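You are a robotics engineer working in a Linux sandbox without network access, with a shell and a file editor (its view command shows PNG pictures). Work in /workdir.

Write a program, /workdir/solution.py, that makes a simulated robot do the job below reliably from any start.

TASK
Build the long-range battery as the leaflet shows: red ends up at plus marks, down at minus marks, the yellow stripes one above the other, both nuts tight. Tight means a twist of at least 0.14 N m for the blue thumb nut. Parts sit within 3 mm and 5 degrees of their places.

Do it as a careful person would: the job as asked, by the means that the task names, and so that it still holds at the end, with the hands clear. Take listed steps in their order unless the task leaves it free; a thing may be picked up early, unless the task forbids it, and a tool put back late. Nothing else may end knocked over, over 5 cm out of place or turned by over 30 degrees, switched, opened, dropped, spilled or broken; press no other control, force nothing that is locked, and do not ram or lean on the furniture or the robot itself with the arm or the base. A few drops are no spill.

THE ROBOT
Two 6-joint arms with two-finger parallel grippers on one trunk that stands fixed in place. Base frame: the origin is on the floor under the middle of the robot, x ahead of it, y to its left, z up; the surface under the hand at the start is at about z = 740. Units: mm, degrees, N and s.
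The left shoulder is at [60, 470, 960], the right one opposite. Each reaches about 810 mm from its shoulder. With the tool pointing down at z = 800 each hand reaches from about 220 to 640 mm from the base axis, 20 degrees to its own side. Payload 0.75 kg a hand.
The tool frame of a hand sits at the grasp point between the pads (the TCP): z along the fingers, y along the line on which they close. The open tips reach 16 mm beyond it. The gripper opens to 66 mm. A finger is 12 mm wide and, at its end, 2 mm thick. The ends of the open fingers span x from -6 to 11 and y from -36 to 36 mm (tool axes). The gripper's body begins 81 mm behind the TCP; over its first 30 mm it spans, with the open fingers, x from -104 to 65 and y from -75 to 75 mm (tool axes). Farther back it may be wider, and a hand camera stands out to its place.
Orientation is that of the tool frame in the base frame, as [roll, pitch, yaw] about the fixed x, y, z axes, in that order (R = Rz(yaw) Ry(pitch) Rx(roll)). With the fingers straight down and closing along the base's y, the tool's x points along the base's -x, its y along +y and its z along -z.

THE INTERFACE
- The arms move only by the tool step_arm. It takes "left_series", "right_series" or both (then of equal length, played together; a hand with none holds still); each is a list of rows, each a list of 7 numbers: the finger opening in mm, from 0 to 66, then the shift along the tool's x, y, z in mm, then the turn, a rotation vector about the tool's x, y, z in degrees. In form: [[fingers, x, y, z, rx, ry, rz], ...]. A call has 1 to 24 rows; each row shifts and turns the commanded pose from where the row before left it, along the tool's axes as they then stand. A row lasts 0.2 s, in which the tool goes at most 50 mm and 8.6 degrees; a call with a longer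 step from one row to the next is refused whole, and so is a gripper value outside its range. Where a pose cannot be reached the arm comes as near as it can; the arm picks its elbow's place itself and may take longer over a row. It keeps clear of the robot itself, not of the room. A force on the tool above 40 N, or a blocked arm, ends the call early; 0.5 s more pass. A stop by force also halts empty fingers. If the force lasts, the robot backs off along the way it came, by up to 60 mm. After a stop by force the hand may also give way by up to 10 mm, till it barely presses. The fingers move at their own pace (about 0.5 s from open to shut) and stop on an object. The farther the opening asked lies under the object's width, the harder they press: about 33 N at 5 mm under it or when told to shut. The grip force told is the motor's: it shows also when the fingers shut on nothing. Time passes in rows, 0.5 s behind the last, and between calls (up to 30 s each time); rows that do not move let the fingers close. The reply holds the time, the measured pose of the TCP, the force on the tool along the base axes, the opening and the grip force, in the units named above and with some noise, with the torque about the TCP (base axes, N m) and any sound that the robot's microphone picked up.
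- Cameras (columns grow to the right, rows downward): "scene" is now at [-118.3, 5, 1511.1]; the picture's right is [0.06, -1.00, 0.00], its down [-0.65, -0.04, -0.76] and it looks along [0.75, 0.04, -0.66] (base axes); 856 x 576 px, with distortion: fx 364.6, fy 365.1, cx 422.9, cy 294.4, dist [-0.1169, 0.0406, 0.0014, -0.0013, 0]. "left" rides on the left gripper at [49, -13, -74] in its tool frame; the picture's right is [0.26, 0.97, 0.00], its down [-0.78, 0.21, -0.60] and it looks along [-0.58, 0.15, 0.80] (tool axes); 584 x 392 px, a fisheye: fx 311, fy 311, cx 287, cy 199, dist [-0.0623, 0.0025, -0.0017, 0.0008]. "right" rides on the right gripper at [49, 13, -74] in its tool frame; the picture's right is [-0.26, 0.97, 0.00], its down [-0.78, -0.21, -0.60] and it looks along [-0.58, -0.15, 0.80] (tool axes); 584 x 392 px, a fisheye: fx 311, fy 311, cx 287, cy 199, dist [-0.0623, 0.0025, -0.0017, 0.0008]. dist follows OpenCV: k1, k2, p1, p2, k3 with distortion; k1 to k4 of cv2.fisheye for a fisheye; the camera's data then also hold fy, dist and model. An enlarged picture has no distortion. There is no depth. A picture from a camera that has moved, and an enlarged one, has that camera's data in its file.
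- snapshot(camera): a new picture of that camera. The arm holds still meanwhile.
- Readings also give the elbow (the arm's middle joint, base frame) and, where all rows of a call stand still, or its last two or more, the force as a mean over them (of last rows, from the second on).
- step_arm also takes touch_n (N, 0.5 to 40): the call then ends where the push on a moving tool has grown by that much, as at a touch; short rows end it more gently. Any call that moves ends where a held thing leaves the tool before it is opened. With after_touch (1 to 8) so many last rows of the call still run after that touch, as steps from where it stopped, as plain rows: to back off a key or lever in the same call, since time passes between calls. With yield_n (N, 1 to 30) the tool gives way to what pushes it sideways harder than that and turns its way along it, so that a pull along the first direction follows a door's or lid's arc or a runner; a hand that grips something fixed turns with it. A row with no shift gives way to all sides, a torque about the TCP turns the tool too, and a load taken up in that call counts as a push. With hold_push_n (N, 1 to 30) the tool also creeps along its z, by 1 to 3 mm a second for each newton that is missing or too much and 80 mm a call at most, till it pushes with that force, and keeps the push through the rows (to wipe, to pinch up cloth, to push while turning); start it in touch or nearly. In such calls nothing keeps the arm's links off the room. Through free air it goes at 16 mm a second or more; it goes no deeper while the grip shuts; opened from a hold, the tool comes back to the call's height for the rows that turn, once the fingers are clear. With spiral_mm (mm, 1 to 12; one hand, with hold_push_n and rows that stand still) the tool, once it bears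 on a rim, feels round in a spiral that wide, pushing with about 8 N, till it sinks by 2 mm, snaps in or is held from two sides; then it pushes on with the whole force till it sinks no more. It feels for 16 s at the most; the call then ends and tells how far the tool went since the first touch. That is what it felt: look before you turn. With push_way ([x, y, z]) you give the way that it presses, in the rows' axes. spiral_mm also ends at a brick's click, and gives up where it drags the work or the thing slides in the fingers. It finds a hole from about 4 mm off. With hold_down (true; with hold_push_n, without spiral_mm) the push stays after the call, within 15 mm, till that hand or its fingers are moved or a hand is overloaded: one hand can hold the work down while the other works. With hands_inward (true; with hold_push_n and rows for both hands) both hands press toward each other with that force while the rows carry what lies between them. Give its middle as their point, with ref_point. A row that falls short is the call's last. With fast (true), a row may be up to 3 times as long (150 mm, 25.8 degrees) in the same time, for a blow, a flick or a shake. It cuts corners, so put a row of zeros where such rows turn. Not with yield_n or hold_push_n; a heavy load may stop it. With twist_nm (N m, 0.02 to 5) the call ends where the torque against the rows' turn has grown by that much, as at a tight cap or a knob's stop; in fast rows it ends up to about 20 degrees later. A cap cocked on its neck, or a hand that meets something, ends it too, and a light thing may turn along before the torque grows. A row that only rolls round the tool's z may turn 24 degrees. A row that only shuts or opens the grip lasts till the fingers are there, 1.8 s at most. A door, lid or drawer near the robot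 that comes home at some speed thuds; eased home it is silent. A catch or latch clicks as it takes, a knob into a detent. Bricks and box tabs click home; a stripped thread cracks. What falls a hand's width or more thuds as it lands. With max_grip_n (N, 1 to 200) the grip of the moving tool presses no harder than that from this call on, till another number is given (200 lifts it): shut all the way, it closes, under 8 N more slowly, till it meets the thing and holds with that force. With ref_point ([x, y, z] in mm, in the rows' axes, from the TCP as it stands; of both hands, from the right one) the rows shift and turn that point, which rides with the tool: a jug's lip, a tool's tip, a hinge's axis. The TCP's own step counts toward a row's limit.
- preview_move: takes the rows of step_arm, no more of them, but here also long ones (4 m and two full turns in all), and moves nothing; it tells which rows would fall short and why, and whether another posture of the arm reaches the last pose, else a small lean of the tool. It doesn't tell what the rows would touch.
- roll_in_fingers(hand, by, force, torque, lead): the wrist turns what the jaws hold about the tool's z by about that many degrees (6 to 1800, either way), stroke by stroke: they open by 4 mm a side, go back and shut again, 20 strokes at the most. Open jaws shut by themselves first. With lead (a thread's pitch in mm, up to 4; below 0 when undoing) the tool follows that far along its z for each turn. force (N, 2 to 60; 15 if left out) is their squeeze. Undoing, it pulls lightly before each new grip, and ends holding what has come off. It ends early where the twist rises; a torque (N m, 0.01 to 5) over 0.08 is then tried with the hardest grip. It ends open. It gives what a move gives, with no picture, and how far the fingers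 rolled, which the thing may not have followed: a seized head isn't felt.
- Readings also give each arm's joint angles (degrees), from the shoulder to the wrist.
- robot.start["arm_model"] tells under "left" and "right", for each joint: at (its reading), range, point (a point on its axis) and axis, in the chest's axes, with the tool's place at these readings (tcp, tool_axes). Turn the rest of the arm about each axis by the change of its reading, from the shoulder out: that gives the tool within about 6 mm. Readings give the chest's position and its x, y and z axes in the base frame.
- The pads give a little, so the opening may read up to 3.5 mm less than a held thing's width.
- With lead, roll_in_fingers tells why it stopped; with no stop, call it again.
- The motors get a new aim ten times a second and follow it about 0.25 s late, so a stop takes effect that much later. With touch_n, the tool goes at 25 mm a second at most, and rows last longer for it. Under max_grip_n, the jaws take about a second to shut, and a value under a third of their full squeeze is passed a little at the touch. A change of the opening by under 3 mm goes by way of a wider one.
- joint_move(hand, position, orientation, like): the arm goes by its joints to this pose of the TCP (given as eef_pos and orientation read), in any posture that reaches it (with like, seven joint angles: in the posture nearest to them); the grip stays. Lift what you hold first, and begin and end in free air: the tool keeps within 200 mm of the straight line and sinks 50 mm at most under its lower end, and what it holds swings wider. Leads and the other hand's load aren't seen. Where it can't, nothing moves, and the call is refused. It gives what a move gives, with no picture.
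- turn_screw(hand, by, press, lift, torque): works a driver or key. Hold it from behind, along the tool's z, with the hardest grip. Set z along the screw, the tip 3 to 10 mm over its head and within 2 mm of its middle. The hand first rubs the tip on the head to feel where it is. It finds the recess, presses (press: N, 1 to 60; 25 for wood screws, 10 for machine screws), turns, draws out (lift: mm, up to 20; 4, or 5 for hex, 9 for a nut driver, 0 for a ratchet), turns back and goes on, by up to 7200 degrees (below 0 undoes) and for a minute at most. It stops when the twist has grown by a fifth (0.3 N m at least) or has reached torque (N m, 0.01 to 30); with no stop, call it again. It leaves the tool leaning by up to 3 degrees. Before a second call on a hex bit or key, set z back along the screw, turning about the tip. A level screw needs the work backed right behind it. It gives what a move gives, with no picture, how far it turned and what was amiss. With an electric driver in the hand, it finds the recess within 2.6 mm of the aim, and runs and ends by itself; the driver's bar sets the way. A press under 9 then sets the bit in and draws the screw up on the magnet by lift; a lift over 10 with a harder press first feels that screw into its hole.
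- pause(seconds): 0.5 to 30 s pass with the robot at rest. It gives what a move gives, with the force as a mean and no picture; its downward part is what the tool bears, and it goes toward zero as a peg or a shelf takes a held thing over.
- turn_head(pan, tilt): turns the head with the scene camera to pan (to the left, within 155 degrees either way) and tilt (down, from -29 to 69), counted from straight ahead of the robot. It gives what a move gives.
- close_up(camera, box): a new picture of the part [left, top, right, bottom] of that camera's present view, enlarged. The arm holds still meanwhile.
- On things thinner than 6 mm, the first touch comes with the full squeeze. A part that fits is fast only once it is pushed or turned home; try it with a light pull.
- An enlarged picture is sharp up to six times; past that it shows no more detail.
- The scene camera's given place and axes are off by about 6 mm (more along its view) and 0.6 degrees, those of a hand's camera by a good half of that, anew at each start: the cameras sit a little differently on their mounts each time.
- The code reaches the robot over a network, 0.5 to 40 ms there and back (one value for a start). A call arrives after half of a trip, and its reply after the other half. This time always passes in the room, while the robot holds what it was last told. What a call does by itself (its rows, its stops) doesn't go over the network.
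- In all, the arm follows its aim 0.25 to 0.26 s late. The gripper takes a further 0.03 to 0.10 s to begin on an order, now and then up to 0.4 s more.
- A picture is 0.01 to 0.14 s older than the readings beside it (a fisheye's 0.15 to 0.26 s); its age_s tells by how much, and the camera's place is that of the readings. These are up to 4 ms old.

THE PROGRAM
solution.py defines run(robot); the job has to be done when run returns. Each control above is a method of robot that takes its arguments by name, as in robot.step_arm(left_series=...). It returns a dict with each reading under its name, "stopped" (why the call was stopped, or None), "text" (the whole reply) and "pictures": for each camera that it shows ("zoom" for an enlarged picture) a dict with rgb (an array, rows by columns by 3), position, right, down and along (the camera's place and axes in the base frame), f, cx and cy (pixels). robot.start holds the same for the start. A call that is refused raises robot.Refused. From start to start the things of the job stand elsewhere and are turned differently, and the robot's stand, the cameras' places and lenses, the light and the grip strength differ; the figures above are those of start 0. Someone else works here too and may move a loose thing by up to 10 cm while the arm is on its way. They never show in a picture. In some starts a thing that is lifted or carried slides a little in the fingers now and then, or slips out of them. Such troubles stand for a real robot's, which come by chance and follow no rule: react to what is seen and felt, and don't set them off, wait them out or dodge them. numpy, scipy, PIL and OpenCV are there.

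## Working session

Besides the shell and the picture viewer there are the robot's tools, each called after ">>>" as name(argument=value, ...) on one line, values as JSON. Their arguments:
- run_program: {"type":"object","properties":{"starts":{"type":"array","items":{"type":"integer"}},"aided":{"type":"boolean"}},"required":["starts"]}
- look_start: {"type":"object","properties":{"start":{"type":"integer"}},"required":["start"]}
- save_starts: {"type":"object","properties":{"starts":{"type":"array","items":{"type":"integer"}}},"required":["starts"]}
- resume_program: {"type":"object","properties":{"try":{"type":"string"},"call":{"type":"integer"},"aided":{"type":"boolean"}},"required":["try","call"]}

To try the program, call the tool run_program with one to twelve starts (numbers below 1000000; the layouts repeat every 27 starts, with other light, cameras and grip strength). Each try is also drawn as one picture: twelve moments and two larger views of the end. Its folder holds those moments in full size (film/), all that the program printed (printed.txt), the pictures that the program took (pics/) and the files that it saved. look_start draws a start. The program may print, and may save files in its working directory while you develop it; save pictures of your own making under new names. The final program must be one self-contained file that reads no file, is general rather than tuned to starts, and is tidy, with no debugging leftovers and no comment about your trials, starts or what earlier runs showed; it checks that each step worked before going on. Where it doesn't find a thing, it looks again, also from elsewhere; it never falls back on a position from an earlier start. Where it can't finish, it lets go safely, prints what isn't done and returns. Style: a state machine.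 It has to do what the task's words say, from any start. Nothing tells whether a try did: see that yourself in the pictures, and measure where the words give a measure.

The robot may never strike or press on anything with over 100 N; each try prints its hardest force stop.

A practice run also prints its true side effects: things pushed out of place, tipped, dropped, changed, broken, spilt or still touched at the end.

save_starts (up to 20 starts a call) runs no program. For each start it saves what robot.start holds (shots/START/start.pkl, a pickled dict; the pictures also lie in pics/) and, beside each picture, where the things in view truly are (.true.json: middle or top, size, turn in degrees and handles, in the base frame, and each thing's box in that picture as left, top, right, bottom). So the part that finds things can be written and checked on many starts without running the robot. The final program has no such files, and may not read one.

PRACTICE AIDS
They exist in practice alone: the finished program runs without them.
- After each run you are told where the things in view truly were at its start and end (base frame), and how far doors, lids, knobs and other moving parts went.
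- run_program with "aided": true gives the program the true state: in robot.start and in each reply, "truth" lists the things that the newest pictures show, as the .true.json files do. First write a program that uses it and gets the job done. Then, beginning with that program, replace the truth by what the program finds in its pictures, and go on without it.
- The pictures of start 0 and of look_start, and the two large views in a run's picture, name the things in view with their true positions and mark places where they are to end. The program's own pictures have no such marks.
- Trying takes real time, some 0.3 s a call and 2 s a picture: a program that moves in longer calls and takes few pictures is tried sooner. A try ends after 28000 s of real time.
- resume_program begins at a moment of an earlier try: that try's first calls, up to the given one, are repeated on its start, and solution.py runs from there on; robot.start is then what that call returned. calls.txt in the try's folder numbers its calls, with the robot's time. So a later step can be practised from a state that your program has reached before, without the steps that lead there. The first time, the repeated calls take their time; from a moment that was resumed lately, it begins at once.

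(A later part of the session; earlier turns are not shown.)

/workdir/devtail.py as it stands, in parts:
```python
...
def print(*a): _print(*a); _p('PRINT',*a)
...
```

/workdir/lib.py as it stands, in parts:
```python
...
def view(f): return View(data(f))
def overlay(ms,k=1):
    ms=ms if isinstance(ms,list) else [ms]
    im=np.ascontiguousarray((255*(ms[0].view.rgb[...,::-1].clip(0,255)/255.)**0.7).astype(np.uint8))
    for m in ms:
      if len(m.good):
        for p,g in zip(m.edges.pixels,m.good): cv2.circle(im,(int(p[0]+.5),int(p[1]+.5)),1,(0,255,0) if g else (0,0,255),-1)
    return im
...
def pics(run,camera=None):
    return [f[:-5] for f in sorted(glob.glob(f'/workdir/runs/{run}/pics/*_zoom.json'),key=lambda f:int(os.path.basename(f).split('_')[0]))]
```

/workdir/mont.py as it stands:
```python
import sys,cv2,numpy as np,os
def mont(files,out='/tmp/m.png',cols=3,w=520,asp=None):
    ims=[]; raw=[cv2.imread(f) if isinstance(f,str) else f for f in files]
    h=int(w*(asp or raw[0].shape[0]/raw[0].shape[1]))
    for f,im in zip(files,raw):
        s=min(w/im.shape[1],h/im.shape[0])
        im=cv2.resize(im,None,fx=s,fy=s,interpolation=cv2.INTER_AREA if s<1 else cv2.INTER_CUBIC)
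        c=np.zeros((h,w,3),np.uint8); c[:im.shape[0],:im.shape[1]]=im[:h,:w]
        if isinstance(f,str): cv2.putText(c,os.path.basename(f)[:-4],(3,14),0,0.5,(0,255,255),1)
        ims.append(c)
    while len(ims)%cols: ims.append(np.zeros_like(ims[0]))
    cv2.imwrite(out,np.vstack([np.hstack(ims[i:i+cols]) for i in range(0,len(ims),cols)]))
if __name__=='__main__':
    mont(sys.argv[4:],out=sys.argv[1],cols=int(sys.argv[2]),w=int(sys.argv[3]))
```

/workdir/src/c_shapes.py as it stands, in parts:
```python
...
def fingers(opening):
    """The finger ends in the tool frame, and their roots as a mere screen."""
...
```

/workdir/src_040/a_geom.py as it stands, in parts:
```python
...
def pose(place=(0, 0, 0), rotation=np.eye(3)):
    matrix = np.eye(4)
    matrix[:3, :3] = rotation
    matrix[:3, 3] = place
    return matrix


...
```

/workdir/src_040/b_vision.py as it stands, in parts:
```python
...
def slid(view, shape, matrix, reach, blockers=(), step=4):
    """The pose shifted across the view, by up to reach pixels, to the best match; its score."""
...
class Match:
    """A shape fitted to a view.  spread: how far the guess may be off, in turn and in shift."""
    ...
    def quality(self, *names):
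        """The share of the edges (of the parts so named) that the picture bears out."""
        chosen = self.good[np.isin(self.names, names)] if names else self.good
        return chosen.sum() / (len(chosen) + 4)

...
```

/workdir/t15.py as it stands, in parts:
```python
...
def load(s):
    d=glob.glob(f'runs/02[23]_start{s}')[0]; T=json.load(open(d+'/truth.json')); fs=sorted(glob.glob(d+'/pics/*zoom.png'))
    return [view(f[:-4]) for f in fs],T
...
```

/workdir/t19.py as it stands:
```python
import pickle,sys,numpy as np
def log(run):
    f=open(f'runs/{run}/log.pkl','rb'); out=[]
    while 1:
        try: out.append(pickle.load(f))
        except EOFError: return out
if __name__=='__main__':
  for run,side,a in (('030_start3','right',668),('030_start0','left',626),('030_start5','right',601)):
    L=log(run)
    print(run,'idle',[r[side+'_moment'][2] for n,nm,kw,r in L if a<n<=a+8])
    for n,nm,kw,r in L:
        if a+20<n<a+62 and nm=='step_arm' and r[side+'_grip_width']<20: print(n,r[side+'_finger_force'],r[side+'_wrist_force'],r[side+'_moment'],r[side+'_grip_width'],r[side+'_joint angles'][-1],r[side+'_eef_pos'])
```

```bash
cd /workdir; grep -n "^#5[0-9][0-9] " runs/044_start2/dev.txt | sed -n 1,130p | cut -c1-170; grep "mount\|cal " runs/044_start2/dev.txt | cut -c1-150
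```

```text
261:#504 t717 STATE survey right
262:#509 t725   holder [318.6  -9.2] -90 [('rack', 504, -179), ('rack', 477, 191), ('nut', 454, 52)]
263:#509 t725 STATE choose right
264:#509 t725   move nut left c7 [453.7  52.4 740. ] [ -45.   75.   31.   -5.   75. -102.] -> [327.3  39.7 821.2] [ -56.   51.   63.   -4.   68. -158.] [-49.   9.]
265:#509 t725 STATE fetch left
266:#513 t734  see sight q0.93 n84 s30 [448.9  60.6 742.6] d [-4.8  8.2  2.6] [ 0.  -0.2  0. ]
267:#516 t736  see sight q0.94 n124 s12 [447.9  61.7 740.6] d [-1.   1.1 -2. ] [ 0.1 -0.4  0. ]
268:#518 t740   grip 17.6 at [449.3  64.5 762. ]
269:#519 t742 STATE carry left
270:#524 t747  see sight_load q0.91 n137 s6 [323.6  38.  871.9] d [-2.8 -0.2 -1.3] [0.  0.5 0. ]
271:#524 t747 STATE insert left
272:#526 t749  see sight_holder q0.96 n496 s25 [313.8  -3.6 738.6] d [-4.7  5.6 -1.4] [0.4 0.4 0.1]
273:#530 t753  see sight_holder q0.95 n570 s0 [313.3  -3.3 738.3] d [-0.5  0.4 -0.3] [-0.  0. -0.]
274:#532 t756   aim 1.5 calls 2 elbow 64 [0.14, -0.24, 0.13, -0.15, -0.02, 0.13]
275:#534 t756  see sight_holder q0.96 n571 s0 [313.5  -3.5 738. ] d [ 0.2 -0.3 -0.2] [-0.1 -0.   0. ]
276:#538 t761   aim 0.7 calls 4 elbow 65 [0.14, -0.24, 0.13, -0.15, -0.02, 0.13]
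277:#539 t763   dip 3.8
278:#539 t763 STATE start_nut left
279:#539 t763 PRINT nut built in
280:#540 t768 STATE run_down left
281:#545 t774  see sight_holder q0.58 n659 s4 [315.6  -0.7 738.2] d [2.1 2.8 0.2] [-0.   0.   0.5]
282:#547 t776  see sight_holder q0.95 n663 s25 [315.6   1.9 738.3] d [0.  2.5 0.1] [-0. -0. -0.]
283:#547 t776    miss [-6.3 -3.9  4.9] st -160.0 trim [0.0, 0.0, 0.0] holder [315.6   1.9] -89.2
284:#552 t781  see sight_holder q0.89 n663 s4 [316.    3.1 738.3] d [ 0.4  1.2 -0. ] [-0.  -0.   0.1]
285:#552 t781    miss [-1.2 -1.5  1.6] st -160.0 trim [0.37, 0.08, 0.46] holder [316.    3.1] -89.0
286:#553 t784   grip 17.6 at [324.8  51.7 842.5]
287:#554 t784 !! step_arm stopped in row 12 (left hand): the torque grew by the amount asked; the commanded pose is  
288:#554 t789   spin False -12 Mz -0.18 g 17.6 trim [0.37, 0.08, 0.46] yaw -89.0
289:#559 t794  see sight_holder q0.92 n733 s4 [312.9   7.5 738.4] d [-3.2  4.4  0.1] [-0.  -0.  -0.7]
290:#559 t794    miss [-6.9  3.4  4. ] st -160.0 trim [0.37, 0.08, 0.46] holder [312.9   7.5] -89.8
291:#564 t798  see sight_holder q0.92 n664 s4 [312.5   7.6 738.5] d [-0.4  0.2  0.1] [ 0.   0.  -0.2]
292:#564 t798    miss [2.9 1.2 2.5] st -160.0 trim [0.27, -0.09, 1.28] holder [312.5   7.6] -89.9
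293:#569 t803  see sight_holder q0.91 n663 s4 [312.8   7.5 738.4] d [ 0.3 -0.1 -0.1] [ 0.  0. -0.]
294:#569 t803    miss [1.4 1.7 3.1] st -160.0 trim [0.14, 0.31, 0.87] holder [312.8   7.5] -89.9
295:#574 t807  see sight_holder q0.91 n665 s4 [312.8   7.4 738.5] d [ 0.  -0.1  0.1] [-0. -0. -0.]
296:#574 t807    miss [0.2 2.  5.1] st -160.0 trim [0.01, 0.65, 0.65] holder [312.8   7.4] -89.9
297:#579 t812  see sight_holder q0.92 n664 s4 [312.6   7.7 738.2] d [-0.2  0.3 -0.3] [ 0.  0. -0.]
298:#579 t812    miss [0.1 1.4 4.1] st -160.0 trim [-0.13, 1.08, 0.49] holder [312.6   7.7] -90.0
299:#584 t816  see sight_holder q0.97 n665 s4 [312.5   6.7 738.4] d [-0.1 -0.9  0.1] [-0.  -0.   0.6]
300:#584 t816    miss [-0.5  2.   1.6] st -160.0 trim [-0.22, 1.42, 0.38] holder [312.5   6.7] -89.4
301:#585 t818   grip 17.2 at [322.8  56.  842.5]
302:#586 t818 !! step_arm stopped in row 11 (left hand): the torque grew by the amount asked; the commanded pose is  
303:#586 t823   spin False -27 Mz -0.15 g 17.2 trim [-0.22, 1.42, 0.38] yaw -89.4
304:#591 t828  see sight_holder q0.85 n753 s4 [298.8  11.2 738. ] d [-13.7   4.5  -0.3] [ -0.1  -0.  -10.4]
305:#591 t828    miss [-4.5  5.8  1.9] st -160.0 trim [-0.22, 1.42, 0.38] holder [298.8  11.2] -99.8
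306:#596 t832  see sight_holder q0.89 n751 s4 [298.8  11.1 738.3] d [-0.1 -0.1  0.3] [-0.1  0.1  0.1]
307:#596 t832    miss [ 0.3 -0.7  1.5] st -160.0 trim [-0.52, 1.19, 1.06] holder [298.8  11.1] -99.7
308:#597 t835   grip 17.2 at [316.4  58.6 842.4]
309:#598 t835 !! step_arm stopped in row 12 (left hand): the torque grew by the amount asked; the commanded pose is  
310:#598 t839   spin False -12 Mz -0.19 g 17.2 trim [-0.52, 1.19, 1.06] yaw -99.7
#4 t5   mount True [ 48.3 -10.8 -72.8]
#8 t9   mount True [ 53.2  13.9 -73.9]
#17 t26   cal [-0.2 -0.3 -0.2  3.5 -0.6 -3.1 -9.8 -7.7  0.3  0.  -0.1]
#20 t31   cal [ -0.5  -0.7   0.9   4.4  -2.5  -4.  -10.1  -6.6   8.5   0.3   0.8]
#23 t37   cal [-0.9 -0.7  0.3  4.2 -2.5 -4.1 -8.  -1.5 11.9  0.8  1.2]
#57 t105   cal [-0.2  0.  -0.   0.8  1.4 -0.3  7.   4.1  0.5  0.   0. ]
#60 t111   cal [-0.8  0.1 -0.3  0.8  1.6 -0.9  2.1  5.7 -0.6  0.1  0. ]
#64 t118   cal [-1.   0.4 -0.5  0.7  1.7 -1.1  0.2  6.4 -0.1  0.2 -0.1]
#108 t175   cal [ -0.5  -0.3  -0.2   4.4  -0.6  -3.4 -12.9  -5.1   0.4   0.   -0.1]
#111 t180   cal [-1.  -1.2  0.8  4.4 -2.  -4.2 -9.6 -2.5  7.   1.   0.6]
#115 t188   cal [ -0.9  -0.3  -0.9   4.   -2.1  -3.9 -11.2   4.   13.8   1.8   0.6]
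#554 t784 !! step_arm stopped in row 12 (left hand): the torque grew by the amount asked; the commanded pose is  
#586 t818 !! step_arm stopped in row 11 (left hand): the torque grew by the amount asked; the commanded pose is  
#598 t835 !! step_arm stopped in row 12 (left hand): the torque grew by the amount asked; the commanded pose is  
#622 t862 !! step_arm stopped in row 11 (left hand): the torque grew by the amount asked; the commanded pose is  
#651 t894 !! step_arm stopped in row 11 (left hand): the torque grew by the amount asked; the commanded pose is  
#678 t924 !! step_arm stopped in row 9 (left hand): the torque grew by the amount asked; the commanded pose is n 
#700 t948 !! step_arm stopped in row 6 (left hand): the torque grew by the amount asked; the commanded pose is n 
#707 t957 !! step_arm stopped in row 10 (left hand): the torque grew by the amount asked; the commanded pose is  
#733 t1006 !! step_arm stopped in row 21 (left hand): the torque grew by the amount asked; the commanded pose is  
```

```bash
cd /workdir/runs/044_start2; python3 ../../mont.py /tmp/m.png 2 800 o534_sight_holder.jpg o547_sight_holder.jpg o552_sight_holder.jpg o559_sight_holder.jpg o584_sight_holder.jpg o591_sight_holder.jpg; cd /workdir; python3 - <<'E'
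from t19 import log
L=log('044_start2')
for n,nm,kw,r in L:
    if 536<=n<=556 or 584<=n<=588:
        if nm=='step_arm': print(n,len(kw['left_series']),r['left_eef_pos'],r['left_orientation'],r['left_wrist_force'],r['left_moment'],r['left_grip_width'],r['left_joint angles'])
E
```

```text
536 3 [325.7, 46.1, 852.6] [176.4, -0.1, -76.4] [1.0, -2.4, -1.4] [-0.04, -0.01, 0.02] 17.6 [56.6, 36.5, 0.0, 75.8, 3.6, 68.9, 158.8]
537 3 [324.5, 48.0, 852.5] [176.2, 0.5, -76.4] [-1.1, 0.4, 0.2] [-0.04, -0.07, 0.05] 17.6 [56.6, 36.5, 0.0, 75.8, 3.6, 69.4, 158.8]
538 3 [325.2, 46.5, 852.8] [176.3, 0.0, -76.3] [0.7, -0.7, -0.9] [-0.06, -0.01, 0.06] 17.6 [56.5, 36.5, 0.0, 75.7, 3.8, 69.0, 158.8]
539 5 [323.8, 48.3, 843.1] [175.9, 1.1, -76.3] [-4.0, 4.8, 3.8] [-0.18, -0.12, 0.07] 17.6 [56.5, 37.6, 0.0, 75.7, 3.8, 69.1, 158.8]
540 23 [322.3, 52.1, 842.2] [178.0, 4.7, -34.4] [-2.0, 2.9, 7.9] [-0.01, 0.08, 0.13] 17.6 [56.4, 37.7, 0.0, 75.8, 3.8, 70.0, -159.3]
541 3 [324.3, 49.9, 840.7] [177.8, 3.9, -35.1] [-0.6, 1.2, 1.7] [-0.01, 0.03, 0.06] 34.3 [56.4, 37.9, 0.0, 75.8, 3.7, 69.1, -160.0]
542 1 [326.8, 45.4, 840.5] [177.1, 2.6, -34.9] [2.5, -3.0, 0.4] [0.04, 0.0, -0.05] 34.3 [56.4, 37.9, 0.0, 75.8, 3.9, 67.6, -160.0]
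543 14 [322.2, 43.6, 841.8] [176.1, -0.2, -76.1] [-1.5, 3.1, 0.5] [-0.02, -0.02, -0.05] 34.3 [56.9, 37.5, 0.0, 76.3, 4.1, 67.4, 159.2]
548 1 [322.4, 47.0, 838.1] [176.1, 0.0, -75.1] [2.9, -8.6, 3.2] [0.02, 0.05, -0.04] 34.3 [56.7, 37.3, 0.0, 77.3, 4.1, 66.7, 159.9]
549 2 [322.5, 47.4, 838.3] [176.9, -2.6, -114.3] [2.2, -5.9, 1.3] [-0.13, 0.03, 0.11] 34.3 [56.6, 37.2, 0.0, 77.5, 4.3, 66.5, 120.4]
550 2 [323.7, 49.9, 838.3] [175.9, 0.0, -75.6] [1.7, -3.2, 0.9] [-0.01, -0.07, -0.09] 34.3 [56.3, 37.1, 0.0, 77.7, 4.2, 66.6, 158.9]
553 3 [326.0, 51.6, 838.5] [175.8, 0.2, -74.8] [1.9, -3.2, 2.5] [0.08, -0.04, -0.1] 17.6 [56.0, 37.1, 0.0, 77.7, 4.2, 66.7, 159.4]
554 23 [326.5, 52.1, 838.1] [-176.6, -2.2, 137.6] [1.7, 0.5, 0.7] [-0.04, 0.04, -0.18] 17.6 [55.9, 37.1, 0.0, 77.8, 4.2, 66.6, 11.9]
555 3 [326.1, 51.2, 838.2] [-176.5, -2.2, 138.2] [1.1, -2.3, 0.7] [0.06, -0.03, -0.06] 34.3 [56.0, 37.0, 0.0, 77.8, 4.3, 66.5, 12.4]
556 1 [326.0, 51.7, 838.6] [-176.5, -2.3, 138.3] [2.6, -3.5, -3.1] [-0.05, -0.09, 0.0] 34.3 [56.0, 37.0, 0.0, 77.8, 4.3, 66.7, 12.5]
585 3 [324.0, 56.0, 838.3] [176.0, 0.0, -73.7] [-0.5, 2.2, 2.2] [-0.05, -0.06, -0.03] 17.2 [56.0, 36.0, 0.0, 79.6, 4.1, 65.6, 160.4]
586 23 [321.7, 55.2, 838.2] [-177.4, -3.2, 152.6] [-2.8, 3.8, -2.1] [-0.13, -0.17, -0.15] 17.2 [56.2, 36.2, 0.0, 79.5, 4.2, 66.0, 27.1]
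587 3 [322.8, 54.6, 838.4] [-177.3, -2.9, 152.9] [1.5, -0.8, 0.6] [0.04, 0.07, -0.05] 34.3 [56.2, 36.1, 0.0, 79.5, 4.1, 65.7, 27.4]
588 1 [322.9, 54.5, 838.3] [-177.3, -2.8, 153.0] [-1.3, 1.5, 0.8] [-0.05, -0.06, -0.03] 34.3 [56.2, 36.1, 0.0, 79.5, 4.1, 65.7, 27.4]
```

View /tmp/m.png

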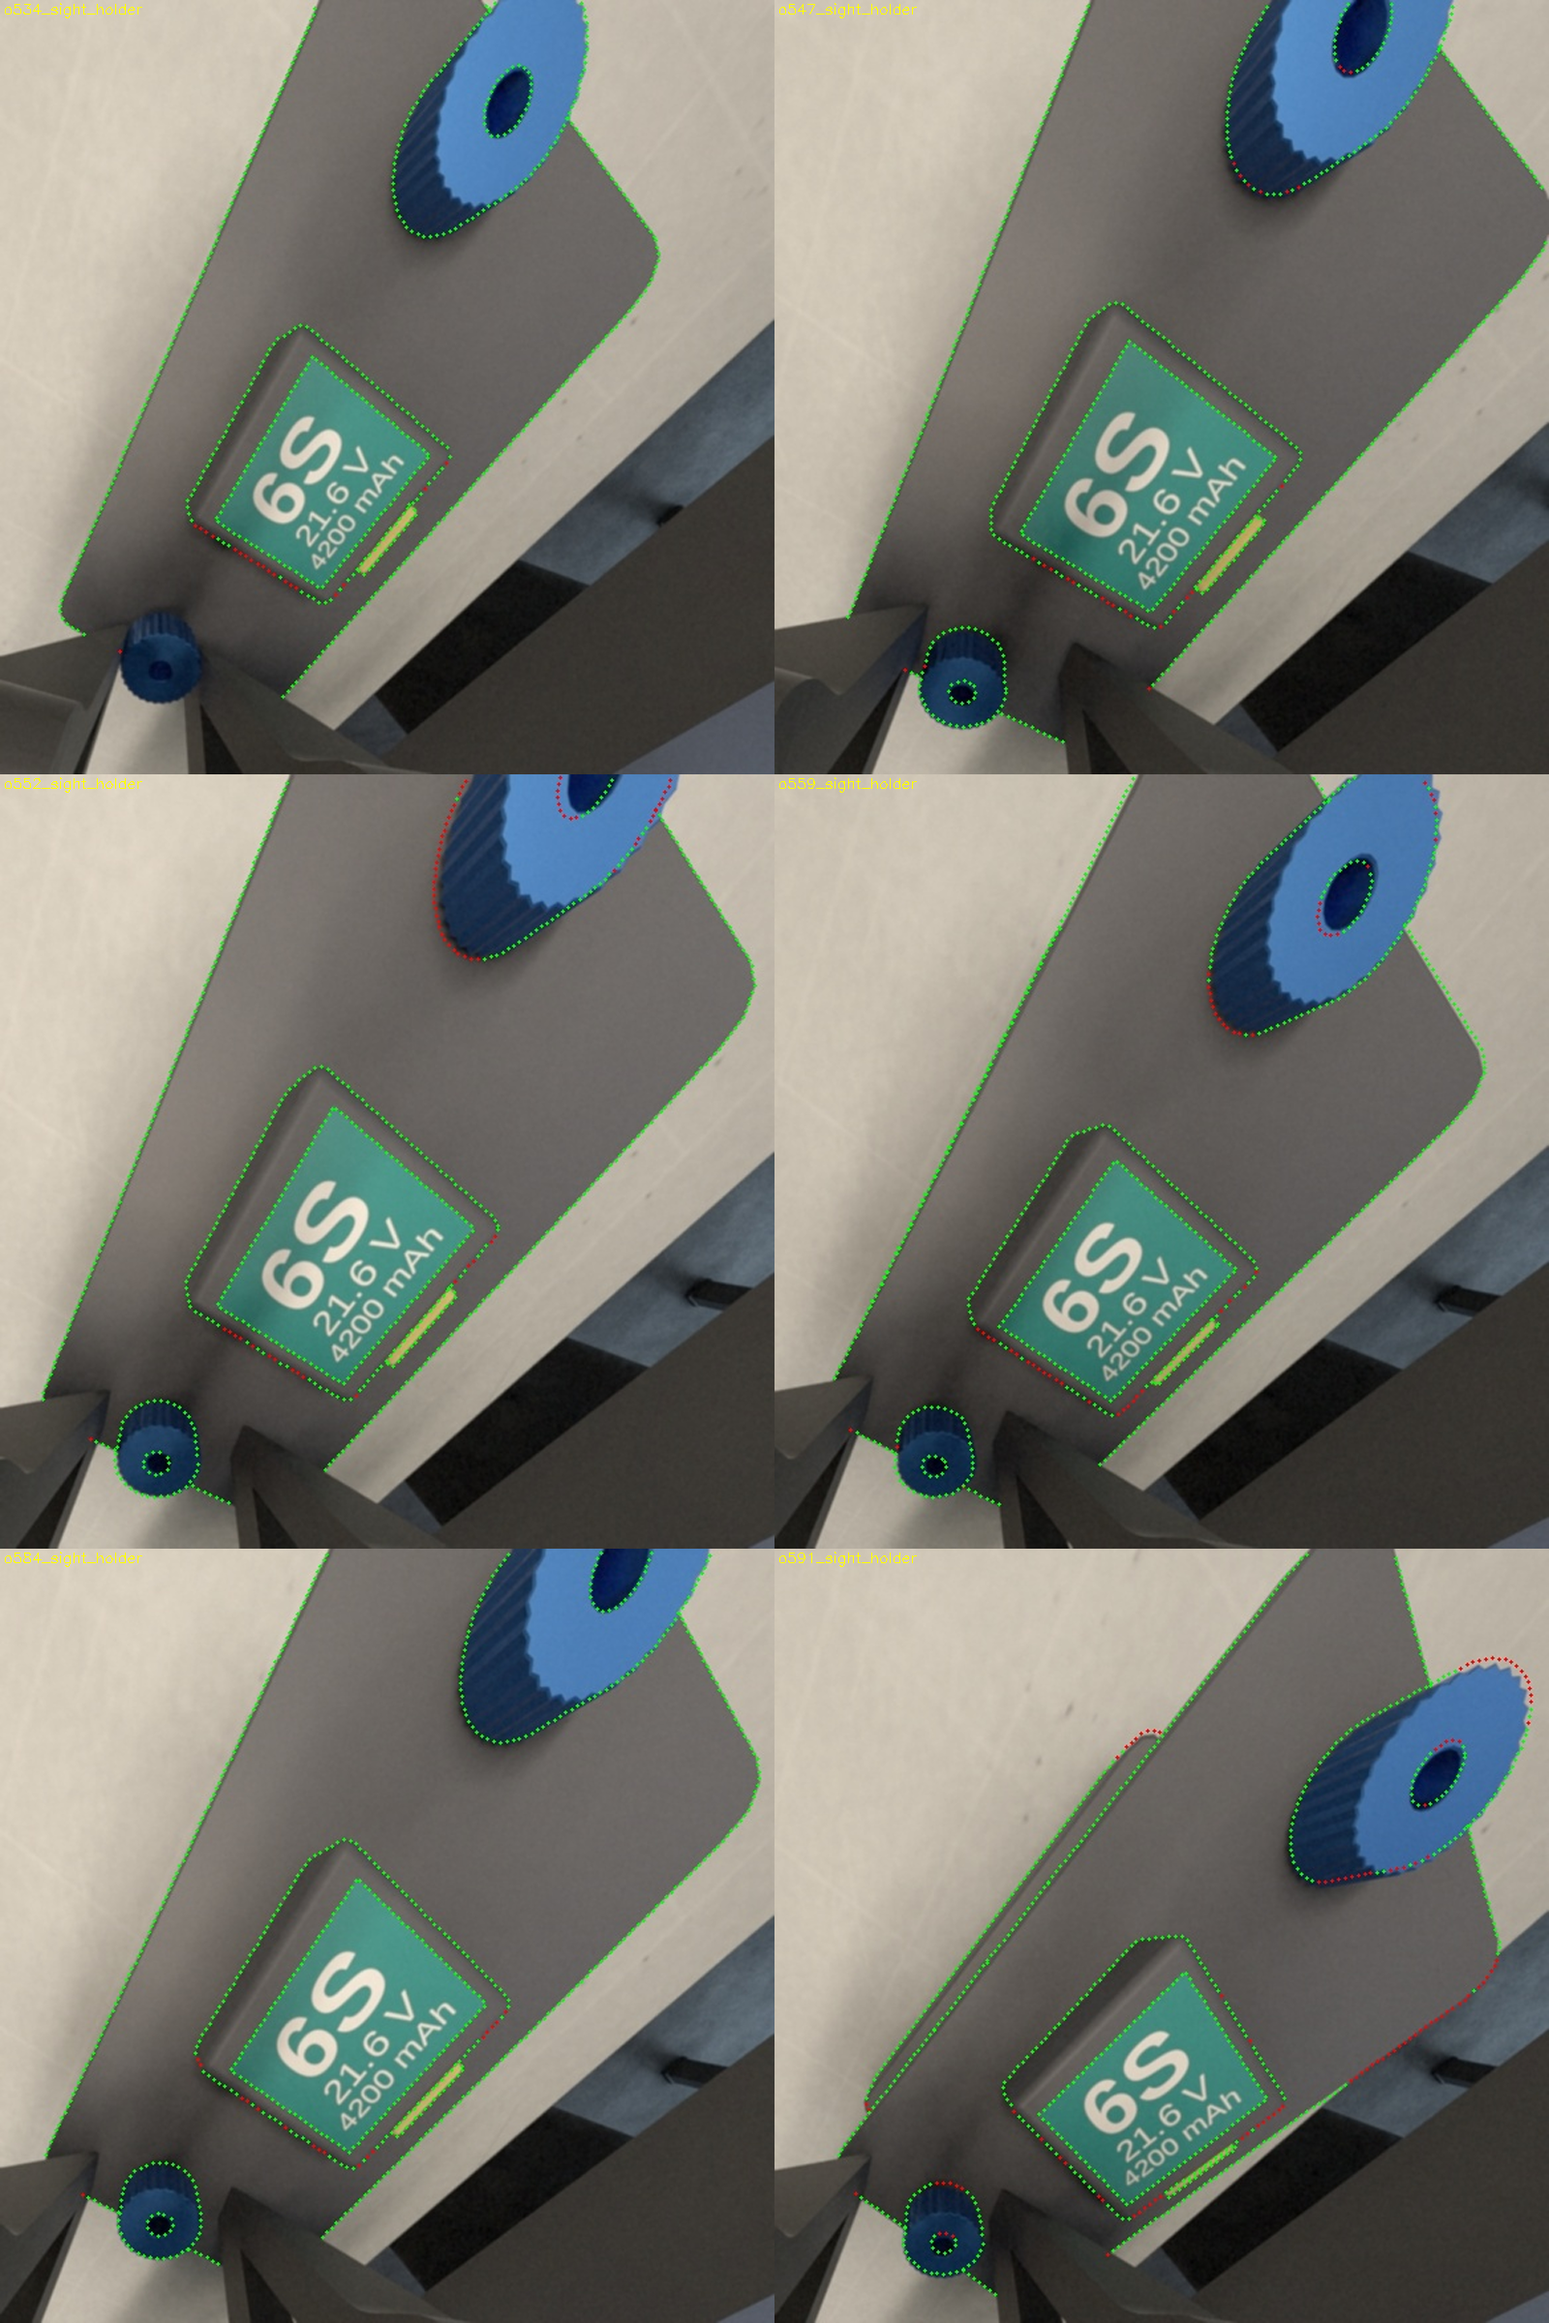

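```bash
cd /workdir; tail -n +311 runs/044_start2/dev.txt | grep -v "see \|  grip\| miss \| held " | awk '/ twist /{printf "%s ", $4; next}{print}' | cut -c1-200 | head -120
```

```text
#622 t862 !! step_arm stopped in row 11 (left hand): the torque grew by the amount asked; the commanded pose is  
#622 t868   spin False -25 Mz -0.16 g 17.2 trim [0.27, 1.42, 1.31] yaw -108.8
#651 t894 !! step_arm stopped in row 11 (left hand): the torque grew by the amount asked; the commanded pose is  
#651 t899   spin False -36 Mz -0.17 g 17.6 trim [0.07, 2.0, 1.05] yaw -116.3
#678 t924 !! step_arm stopped in row 9 (left hand): the torque grew by the amount asked; the commanded pose is n 
#678 t928   spin False -63 Mz -0.16 g 17.6 trim [0.76, 2.45, 1.0] yaw -120.8
#700 t948 !! step_arm stopped in row 6 (left hand): the torque grew by the amount asked; the commanded pose is n 
#700 t950   spin False -99 Mz -0.26 g 17.6 trim [0.69, 2.19, 2.02] yaw -119.3
#707 t957 !! step_arm stopped in row 10 (left hand): the torque grew by the amount asked; the commanded pose is  
#707 t962   spin False -34 Mz -0.18 g 17.6 trim [0.69, 2.19, 2.02] yaw -120.5
#714 t968 PRINT run_down: the holder is not where it was
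#714 t968 STATE recover left
#715 t972 STATE survey left
#721 t980   holder [285.3  32.5] -100 [('rack', 504, -179), ('rack', 477, 191)]
#721 t980 STATE choose left
#721 t980 STATE reach_nut left
#727 t1001 STATE run_down left
#733 t1006 !! step_arm stopped in row 21 (left hand): the torque grew by the amount asked; the commanded pose is  
#733 t1014   spin False 104 Mz -0.21 g 17.6 trim [0.0, 0.0, 0.0] yaw -99.5
#733 t1014 PRINT nut run down by 1554 degrees
#733 t1014 STATE tighten left
0.02 -0.01 0.06 0.06 0.02 0.08 0.03 0.03 0.09 0.07 0.14 0.11 0.13 0.12 #828 t1098 PRINT tighten: the fingers do not settle round the nut
#828 t1098 STATE recover left
#829 t1101 STATE survey left
#834 t1107   holder [287.7  33.8] -103 [('rack', 504, -179), ('rack', 477, 191)]
#834 t1107 STATE choose left
#834 t1107 STATE reach_nut left
#839 t1117 STATE tighten left
0.21 0.18 0.15 0.15 0.12 0.12 0.15 0.13 0.06 0.09 0.09 0.1 0.06 0.12 0.18 0.15 #965 t1229 PRINT tighten: the fingers do not settle round the nut
#965 t1229 STATE recover left
#966 t1232 STATE survey left
#971 t1237   holder [292.   33.5] -106 [('rack', 504, -179), ('rack', 477, 191)]
#971 t1237 STATE choose left
#971 t1237 STATE reach_nut left
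#976 t1247 STATE tighten left
0.16 0.13 0.16 0.13 0.14 0.14 0.15 0.17 0.11 0.06 0.09 0.08 0.06 0.11 0.11 0.12 0.1 0.09 0.09 0.1 0.14 0.24 0.23 0.21 0.22 0.3 0.37 0.35 0.24 0.26 #1261 t1501 !! step_arm stopped in row 1 (left hand):
#1261 t1503 PRINT tighten: stopped in row 1 (left hand): the force on the tool passed its limit at 40 N (the readings are from after the stop); the commanded pose is now the measured one
#1261 t1503 STATE recover left
#1262 t1505 STATE survey left
#1267 t1511   holder [312.1  11.2] -105 [('rack', 504, -179), ('rack', 477, 191)]
#1267 t1511 STATE choose left
#1267 t1511 STATE reach_nut left
#1272 t1521 STATE tighten left
0.2 0.15 0.17 0.12 0.15 0.1 0.1 0.15 0.07 0.1 0.12 0.15 0.09 0.14 #1426 t1659 PRINT tighten: the fingers do not settle round the nut
#1426 t1659 STATE recover left
#1427 t1662 STATE survey left
#1432 t1668   holder [316.9   5.4] -108 [('rack', 504, -179), ('rack', 477, 191)]
#1432 t1668 STATE choose left
#1432 t1668 STATE reach_nut left
#1437 t1678 STATE tighten left
0.16 0.12 0.12 0.16 0.1 0.13 0.14 0.17 0.08 0.05 0.12 0.12 0.13 0.14 0.12 0.15 0.1 0.12 0.21 #1664 t1880 PRINT tighten: the fingers do not settle round the nut
#1664 t1880 STATE recover left
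#1665 t1884 STATE survey left
#1670 t1890   holder [326.9  -8.5] -115 [('rack', 504, -179), ('rack', 477, 191)]
#1670 t1890 STATE choose left
#1670 t1890 STATE reach_nut left
#1675 t1901 STATE tighten left
0.2 0.24 0.19 0.21 0.22 0.15 0.13 0.16 0.18 0.17 0.16 0.16 0.14 0.19 0.23 0.22 0.2 0.23 0.17 #1867 t2073 PRINT tighten: the fingers do not settle round the nut
#1867 t2073 STATE recover left
#1868 t2076 STATE survey left
#1873 t2083   holder [338.8 -41.5] -134 [('rack', 504, -179), ('rack', 477, 191)]
#1873 t2083 STATE choose left
#1873 t2083 STATE reach_nut left
#1878 t2093 STATE tighten right
0.07 0.07 0.11 0.08 0.07 0.08 0.06 0.1 0.15 0.27 0.36 #1901 t2112 PRINT nut tightened with up to 0.28 N m
#1903 t2115 STATE reach_nut right
#1909 t2125 STATE tighten right
0.06 0.05 0.06 0.05 0.03 0.12 0.06 0.06 0.3 0.24 0.23 0.27 #1951 t2160 PRINT nut tightened with up to 0.24 N m
#1953 t2164 STATE survey right
#1958 t2170   holder [340.7 -44.9] -149 [('rack', 504, -179), ('rack', 477, 191)]
#1958 t2170 STATE choose right
#1958 t2170 STATE inspect right
#1965 t2183 PRINT the battery is built
```

```bash
cd /workdir; python3 - <<'E'
from t19 import log
L=log('044_start2')
for n,nm,kw,r in L:
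    if n in (554,586): print(r['text'])
E
```

```text
t: 788.9
left_eef_pos: [326.5, 52.1, 838.1]
left_orientation: [-176.6, -2.2, 137.6]
left_wrist_force: [1.7, 0.5, 0.7]
left_moment: [-0.04, 0.04, -0.18]
left_grip_width: 17.6
left_finger_force: 33.1
left_joint angles: [55.9, 37.1, 0.0, 77.8, 4.2, 66.6, 11.9]
left_elbow: [187.9, 281.1, 1164.0]
right_eef_pos: [303.1, -505.5, 990.6]
right_orientation: [-178.9, 1.6, 173.1]
right_wrist_force: [-0.4, -0.8, -0.4]
right_moment: [0.01, 0.01, 0.05]
right_grip_width: 30.4
right_finger_force: 0.0
right_joint angles: [-7.4, -20.9, 0.0, 124.6, -1.1, 74.7, -0.3]
right_elbow: [8.9, -462.8, 1262.1]
left joints allow a turn about the tool's z of: [180.0, -160.0]
chest position: [-0.1, 0.1, 960.2]
chest axes: [[1.0, 0.0, 0.0], [0.0, 1.0, 0.0], [0.0, 0.0, 1.0]]
head pan, tilt: [6.1, 52.0]
stopped in row 12 (left hand): the torque grew by the amount asked; the commanded pose is now the measured one
t: 823.1
left_eef_pos: [321.7, 55.2, 838.2]
left_orientation: [-177.4, -3.2, 152.6]
left_wrist_force: [-2.8, 3.8, -2.1]
left_moment: [-0.13, -0.17, -0.15]
left_grip_width: 17.2
left_finger_force: 33.3
left_joint angles: [56.2, 36.2, 0.0, 79.5, 4.2, 66.0, 27.1]
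left_elbow: [185.0, 283.1, 1167.1]
right_eef_pos: [303.1, -505.3, 990.5]
right_orientation: [-178.9, 1.5, 173.1]
right_wrist_force: [-0.1, -0.6, -0.3]
right_moment: [0.03, -0.01, 0.07]
right_grip_width: 30.4
right_finger_force: 0.1
right_joint angles: [-7.4, -20.9, 0.0, 124.6, -1.1, 74.7, -0.3]
right_elbow: [8.9, -462.8, 1262.1]
left joints allow a turn about the tool's z of: [200.0, -140.0]
chest position: [-0.1, 0.1, 960.2]
chest axes: [[1.0, 0.0, 0.0], [0.0, 1.0, 0.0], [0.0, 0.0, 1.0]]
head pan, tilt: [6.1, 52.0]
stopped in row 11 (left hand): the torque grew by the amount asked; the commanded pose is now the measured one
```

View /workdir/runs/044_start2/film.png

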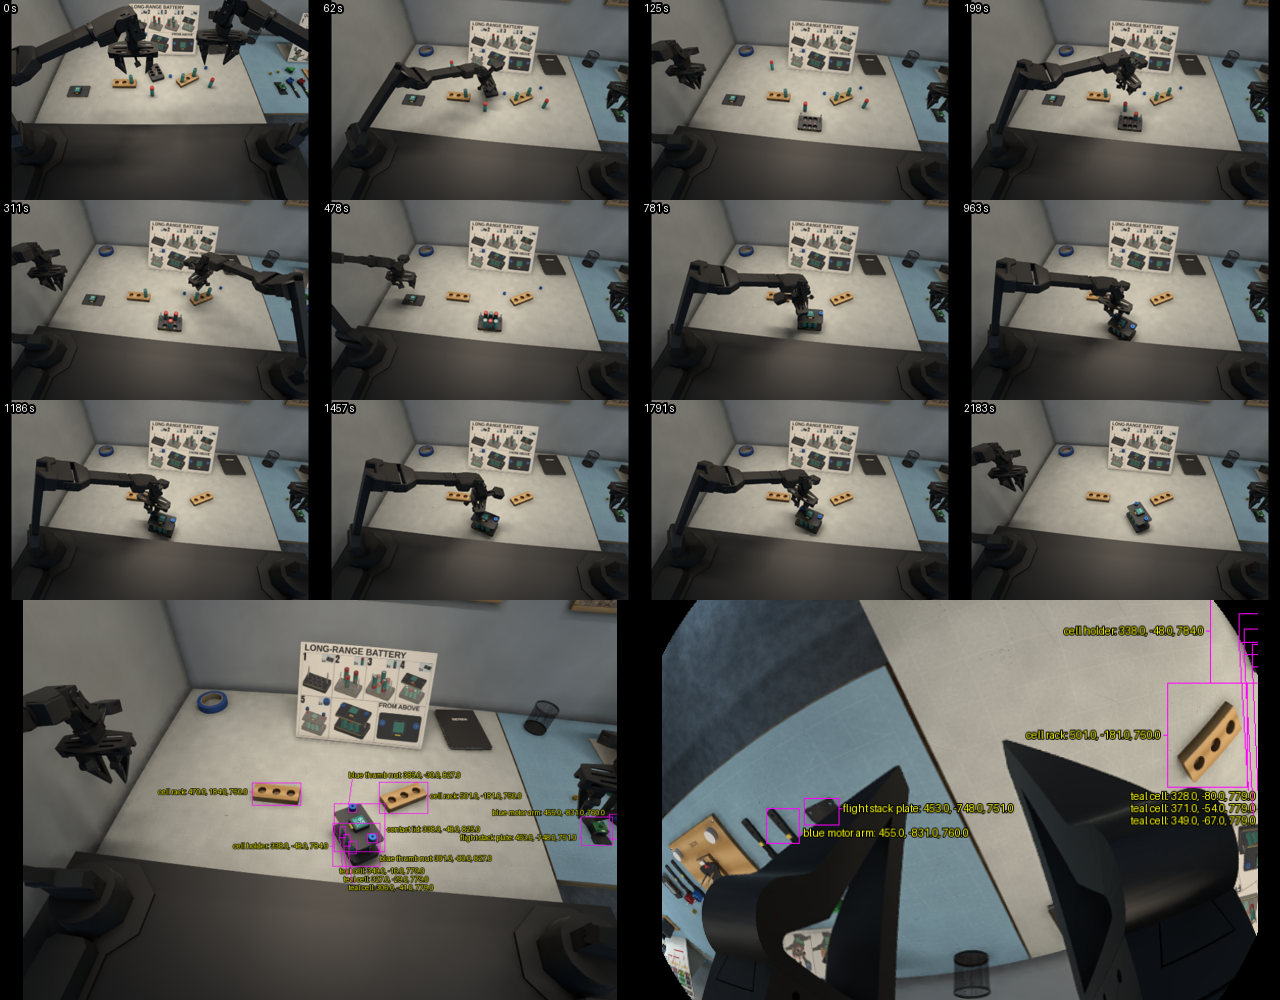

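```bash
cd /workdir; python3 - <<'E'
from t19 import log
L=log('044_start2')
for n,nm,kw,r in L:
    if 836<=n<=856 or 974<=n<=988:
        print(n,nm[:5],len(kw.get('left_series',[])),r.get('left_eef_pos'),r.get('left_orientation'),r.get('left_wrist_force'),r.get('left_moment'),r.get('left_grip_width'),r.get('left_joint angles'))
E
grep "^#8[345][0-9] " runs/044_start2/dev.txt | grep -v twist | cut -c1-150
```

```text
836 joint 0 [308.7, 78.8, 878.7] [-177.1, -3.5, 148.6] [-1.6, 2.4, -1.5] [-0.02, -0.07, 0.0] 33.5 [55.8, 28.3, 0.0, 84.9, 4.3, 68.9, 22.8]
837 pause 0 [308.7, 78.8, 878.9] [-177.1, -3.5, 148.6] [-1.9, 1.5, -0.7] [-0.02, -0.08, 0.01] 33.5 [55.8, 28.3, 0.0, 84.9, 4.3, 68.9, 22.8]
838 close 0 None None None None None None
839 step_ 8 [310.5, 80.2, 837.9] [-177.2, -2.7, 149.1] [-0.8, -0.6, 8.7] [-0.02, 0.15, -0.07] 33.5 [55.7, 31.3, 0.0, 88.3, 4.1, 61.8, 22.9]
840 step_ 1 [310.5, 80.2, 837.8] [-177.2, -2.7, 149.1] [-1.0, 0.3, 8.5] [-0.03, 0.17, -0.1] 33.5 [55.7, 31.3, 0.0, 88.3, 4.1, 61.8, 22.9]
841 step_ 1 [312.9, 78.5, 837.9] [-176.5, -1.3, 138.6] [2.2, -3.8, 8.5] [-0.02, 0.15, 0.21] 35.1 [55.5, 31.3, 0.0, 88.3, 4.3, 60.9, 12.0]
842 step_ 1 [313.1, 79.8, 837.8] [-176.2, -0.8, 126.7] [1.6, -4.0, 8.9] [0.1, 0.04, 0.18] 33.9 [55.4, 31.2, 0.0, 88.4, 4.4, 61.1, 0.0]
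843 step_ 1 [313.1, 79.4, 838.0] [-176.1, 0.1, 115.0] [-0.4, -2.0, 6.8] [-0.08, 0.02, 0.15] 33.9 [55.4, 31.2, 0.0, 88.4, 4.4, 61.0, -11.8]
844 step_ 1 [312.0, 77.1, 838.3] [-176.3, 1.4, 102.4] [0.6, -2.9, 7.1] [-0.01, 0.07, 0.15] 33.5 [55.6, 31.2, 0.0, 88.4, 4.5, 60.6, -24.2]
845 step_ 1 [310.3, 75.8, 838.3] [-176.6, 2.2, 90.2] [-1.0, -3.0, 5.5] [-0.06, -0.03, 0.12] 33.5 [55.8, 31.2, 0.0, 88.4, 4.6, 60.6, -36.4]
846 step_ 1 [308.8, 75.2, 838.5] [-177.0, 2.9, 78.3] [-1.6, -4.2, 6.6] [0.05, 0.1, 0.12] 33.5 [56.0, 31.2, 0.0, 88.4, 4.7, 60.7, -48.2]
847 step_ 1 [306.7, 74.5, 838.4] [-177.5, 3.3, 66.1] [-2.5, -2.0, 5.9] [-0.04, 0.04, 0.15] 33.5 [56.3, 31.2, 0.0, 88.4, 4.7, 60.9, -60.1]
848 step_ 1 [304.4, 73.8, 838.4] [-178.0, 4.0, 53.7] [-2.7, -1.3, 6.7] [-0.02, 0.04, 0.13] 33.5 [56.4, 31.2, 0.0, 88.4, 5.1, 61.0, -72.4]
849 step_ 1 [305.1, 74.9, 838.4] [-178.0, 3.7, 53.3] [-2.3, -0.6, 2.4] [-0.03, 0.05, 0.14] 33.5 [56.4, 31.2, 0.0, 88.4, 4.7, 61.2, -72.8]
850 step_ 5 [312.8, 80.6, 838.2] [-177.1, -2.5, 155.7] [0.2, -0.4, 1.0] [0.08, -0.01, -0.1] 33.5 [55.4, 31.1, 0.0, 88.6, 4.3, 61.0, 29.0]
851 pause 0 [312.6, 80.1, 838.2] [-177.0, -2.5, 155.9] [0.6, 0.4, 0.6] [0.05, -0.01, -0.12] 33.5 [55.4, 31.1, 0.0, 88.6, 4.5, 60.9, 29.1]
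852 close 0 None None None None None None
853 step_ 1 [312.5, 80.4, 837.8] [-177.0, -2.4, 156.3] [3.7, -4.9, 4.6] [-0.07, 0.13, -0.06] 33.5 [55.4, 31.0, 0.0, 88.8, 4.5, 60.7, 29.5]
854 step_ 2 [312.7, 80.2, 838.2] [-176.3, 0.3, 117.4] [3.5, -6.3, 2.8] [-0.06, 0.0, 0.08] 33.5 [55.4, 30.9, 0.0, 89.0, 4.3, 60.4, -9.3]
855 step_ 2 [311.3, 83.8, 838.0] [-177.6, -2.9, 155.7] [1.1, 0.6, 4.7] [0.03, 0.12, -0.15] 33.1 [55.4, 30.8, 0.0, 89.1, 4.0, 61.4, 29.1]
856 pause 0 [311.5, 83.5, 838.0] [-177.6, -2.8, 156.0] [-0.1, -0.1, 4.4] [0.04, 0.16, -0.14] 33.1 [55.4, 30.8, 0.0, 89.1, 4.0, 61.3, 29.4]
974 pause 0 [315.9, 77.8, 879.3] [-176.9, -3.1, 145.1] [-3.8, 2.9, -0.9] [-0.07, -0.01, 0.04] 34.3 [55.2, 29.0, 0.0, 83.5, 4.3, 69.4, 18.7]
975 close 0 None None None None None None
976 step_ 8 [318.9, 78.9, 838.0] [-176.7, -2.4, 146.0] [-0.1, 0.8, 8.0] [0.01, 0.11, -0.12] 34.3 [54.8, 32.2, 0.0, 86.8, 4.4, 62.3, 18.7]
977 step_ 1 [318.9, 78.9, 838.0] [-176.7, -2.4, 146.0] [-0.6, 0.6, 8.2] [0.01, 0.06, -0.09] 34.3 [54.8, 32.2, 0.0, 86.8, 4.5, 62.3, 18.7]
978 step_ 1 [320.6, 76.9, 838.0] [-176.2, -1.0, 135.3] [0.1, -1.5, 6.4] [-0.11, 0.11, 0.16] 34.7 [54.8, 32.2, 0.0, 86.8, 4.5, 61.5, 7.9]
979 step_ 1 [320.8, 77.7, 838.2] [-176.0, -0.4, 123.0] [-1.0, -0.1, 8.0] [0.03, -0.03, 0.13] 34.3 [54.7, 32.2, 0.0, 86.7, 4.5, 61.8, -4.5]
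980 step_ 1 [320.5, 77.8, 838.3] [-176.0, 0.3, 111.5] [-1.2, -0.9, 7.9] [0.04, 0.12, 0.16] 34.7 [54.7, 32.2, 0.0, 86.7, 4.5, 61.9, -16.0]
981 step_ 1 [319.4, 75.6, 838.2] [-176.2, 1.5, 99.4] [-1.4, -1.8, 6.3] [-0.01, 0.02, 0.13] 34.3 [55.0, 32.2, 0.0, 86.7, 4.6, 61.5, -28.0]
982 step_ 1 [318.0, 74.2, 838.3] [-176.6, 2.4, 87.2] [-0.7, -1.7, 6.5] [-0.06, 0.03, 0.14] 34.3 [55.2, 32.2, 0.0, 86.7, 4.7, 61.4, -39.9]
983 step_ 1 [316.7, 73.3, 838.3] [-177.1, 3.1, 75.1] [0.4, -5.8, 8.2] [0.14, 0.1, 0.14] 34.3 [55.3, 32.2, 0.0, 86.6, 4.8, 61.5, -52.0]
984 step_ 1 [314.1, 72.0, 838.2] [-177.6, 3.7, 62.9] [-2.3, -2.9, 6.1] [0.02, 0.0, 0.15] 34.3 [55.6, 32.2, 0.0, 86.6, 5.0, 61.6, -64.0]
985 step_ 1 [312.1, 71.6, 838.6] [-178.2, 4.4, 50.8] [-2.9, -3.5, 6.3] [0.02, 0.01, 0.17] 34.3 [55.7, 32.2, 0.0, 86.6, 5.3, 61.8, -76.1]
986 step_ 1 [312.6, 72.4, 838.5] [-178.2, 4.1, 50.2] [-2.6, -1.9, 3.1] [0.01, 0.07, 0.11] 34.3 [55.7, 32.2, 0.0, 86.6, 5.0, 62.0, -76.6]
987 step_ 5 [319.9, 78.3, 837.9] [-176.8, -2.3, 150.1] [0.7, -1.5, 4.6] [-0.06, 0.03, -0.12] 33.9 [54.8, 32.1, 0.0, 86.8, 4.4, 61.9, 22.8]
988 pause 0 [319.7, 78.5, 838.0] [-176.9, -2.4, 150.7] [0.2, 1.1, 3.1] [-0.07, -0.01, -0.08] 34.3 [54.8, 32.1, 0.0, 86.8, 4.4, 62.0, 23.5]
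#834 t1107   holder [287.7  33.8] -103 [('rack', 504, -179), ('rack', 477, 191)]
#834 t1107 STATE choose left
#834 t1107 STATE reach_nut left
#838 t1114  see sight_holder q0.91 n412 s25 [289.   36.1 739.6] d [ 1.3  2.3 -0.4] [ 0.5 -0.1 -0.1]
#839 t1117 STATE tighten left
#852 t1126  see sight_holder q0.96 n516 s4 [288.8  37.8 739.3] d [-0.1  1.7 -0.3] [0.1 0.1 0.2]
#852 t1126    miss [2.9 2.1 1.6] st -30.0 trim [0.0, 0.0, 0.0] holder [288.8  37.8] -102.5
#857 t1131  see sight_holder q0.95 n549 s4 [289.3  37.6 739.3] d [ 0.4 -0.2  0. ] [ 0.  -0.  -0.4]
#857 t1131    miss [-0.3 -0.8  1.5] st -30.0 trim [0.01, -0.08, 0.36] holder [289.3  37.6] -103.0
#858 t1133   grip 17.6 at [309.3  81.5 843.1]
```

```bash
cd /workdir; for d in runs/0*_start2 runs/044_*; do echo $d $(grep -h "mount\|see find" $d/dev.txt 2>/dev/null | head -4| cut -c1-60); done; ls runs/044_start2/pics | head -12; ls runs/044_start2/o0[01]*
```

```text
runs/022_start2
runs/036_start2 #4 t5 mount True [ 49.9 -14.5 -80. ] #8 t9 mount True [ 53.2 13.9 -73.9]
runs/037_start2 #4 t5 mount True [ 49.9 -14.5 -80. ] #8 t9 mount True [ 53.2 13.9 -73.9]
runs/038_start2
runs/039_start2
runs/044_start2 #4 t5 mount True [ 48.3 -10.8 -72.8] #8 t9 mount True [ 53.2 13.9 -73.9] #554 t784 !! step_arm stopped in row 12 (left hand): the tor #586 t818 !! step_arm stopped in row 11 (left hand): the tor
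runs/044_start0 #4 t4 mount True [ 48.1 -13.9 -74.8] #8 t8 mount True [ 52.2 11.3 -76.6]
runs/044_start11 #4 t4 mount True [ 54.6 -12.3 -74.7] #8 t8 mount True [ 44.3 10.1 -74.8]
runs/044_start12 #4 t4 mount True [ 49.4 -12.9 -72.4] #8 t8 mount True [ 46. 12.3 -75.1]
runs/044_start13 #4 t4 mount True [ 51.8 -13.3 -72. ] #8 t8 mount True [ 51.2 14.2 -70.8]
runs/044_start14 #4 t4 mount True [ 44.7 -11.8 -70.9] #8 t8 mount True [ 47.7 12.7 -77.9]
runs/044_start15 #4 t4 mount True [ 51. -13.3 -72.8] #8 t9 mount True [ 49.5 11.5 -76.3]
runs/044_start16 #4 t4 mount True [ 46.7 -12.4 -69.8] #8 t8 mount True [ 50.9 12.1 -75.8]
runs/044_start2 #4 t5 mount True [ 48.3 -10.8 -72.8] #8 t9 mount True [ 53.2 13.9 -73.9] #554 t784 !! step_arm stopped in row 12 (left hand): the tor #586 t818 !! step_arm stopped in row 11 (left hand): the tor
runs/044_start5 #4 t4 mount True [ 51.9 -11.9 -77.7] #8 t9 mount True [ 46.8 13.7 -72.1]
runs/044_start6 #4 t4 mount True [ 51.1 -14.6 -78. ] #8 t8 mount True [ 50.9 10.6 -72.5]
runs/044_start7 #4 t4 mount True [ 51.5 -8.6 -78. ] #8 t8 mount True [ 44.2 11.4 -72.8]
runs/044_start8 #4 t4 mount True [ 47.3 -14.1 -74.7] #8 t8 mount True [ 50.9 14.3 -75.7]
000_left.json
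000_left.png
000_right.json
000_right.png
000_scene.json
000_scene.png
004_zoom.json
004_zoom.png
009_zoom.json
009_zoom.png
011_scene.json
011_scene.png
runs/044_start2/o017_calibrate.jpg
```

```bash
cd /workdir; cat > t30.py <<'E'
from lib import *
from t19 import log
def case(run,side):
    L=log(run); out=[]
    for k,(n,nm,kw,r) in enumerate(L[:20]):
        if nm=='close_up' and kw['camera']==side:
            r0=L[k-1][3]
            f=[p for p in pics(run) if json.load(open(p+'.json')).get('of',side)]
            out.append((n,r0))
    return out
def first(run):
    L=log(run); P=pics(run); res=[]
    cl=[(k,e) for k,e in enumerate(L[:24]) if e[1]=='close_up']
    for (k,(n,nm,kw,r)),p in zip(cl,P):
        side=kw['camera']
        if side=='scene': break
        r0=L[k-1][3]; v=view(p)
        tool=pose(r0[side+'_eef_pos'],Rotation.from_euler('xyz',r0[side+'_orientation'],degrees=True).as_matrix())
        res.append((side,v,inv(tool)@v.frame,r0[side+'_grip_width']))
    return res
if __name__=='__main__':
  ims=[]
  for run in ('044_start2','037_start2'):
    side,v,mount,w=first(run)[0]
    shape=fingers(w); print(w,mount[:3,3])
    m=Match(v,shape,slid(v,shape,inv(mount),80)[0],(0.5,0.5,0.5,4,4,4)); print(m.quality(),inv(m.pose)[:3,3],len(m.good))
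    cv2.imwrite(f'/tmp/{run}.png',overlay(m))
E
python3 t30.py; python3 mont.py /tmp/m.png 2 800 /tmp/044_start2.png /tmp/037_start2.png
```

```text
46.0 [ 48.96 -12.66 -74.51]
0.7671957671957672 [ 48.29 -10.76 -72.85] 185
46.0 [ 48.98 -12.86 -74.42]
0.7566137566137566 [ 48.29 -10.86 -72.83] 185
```

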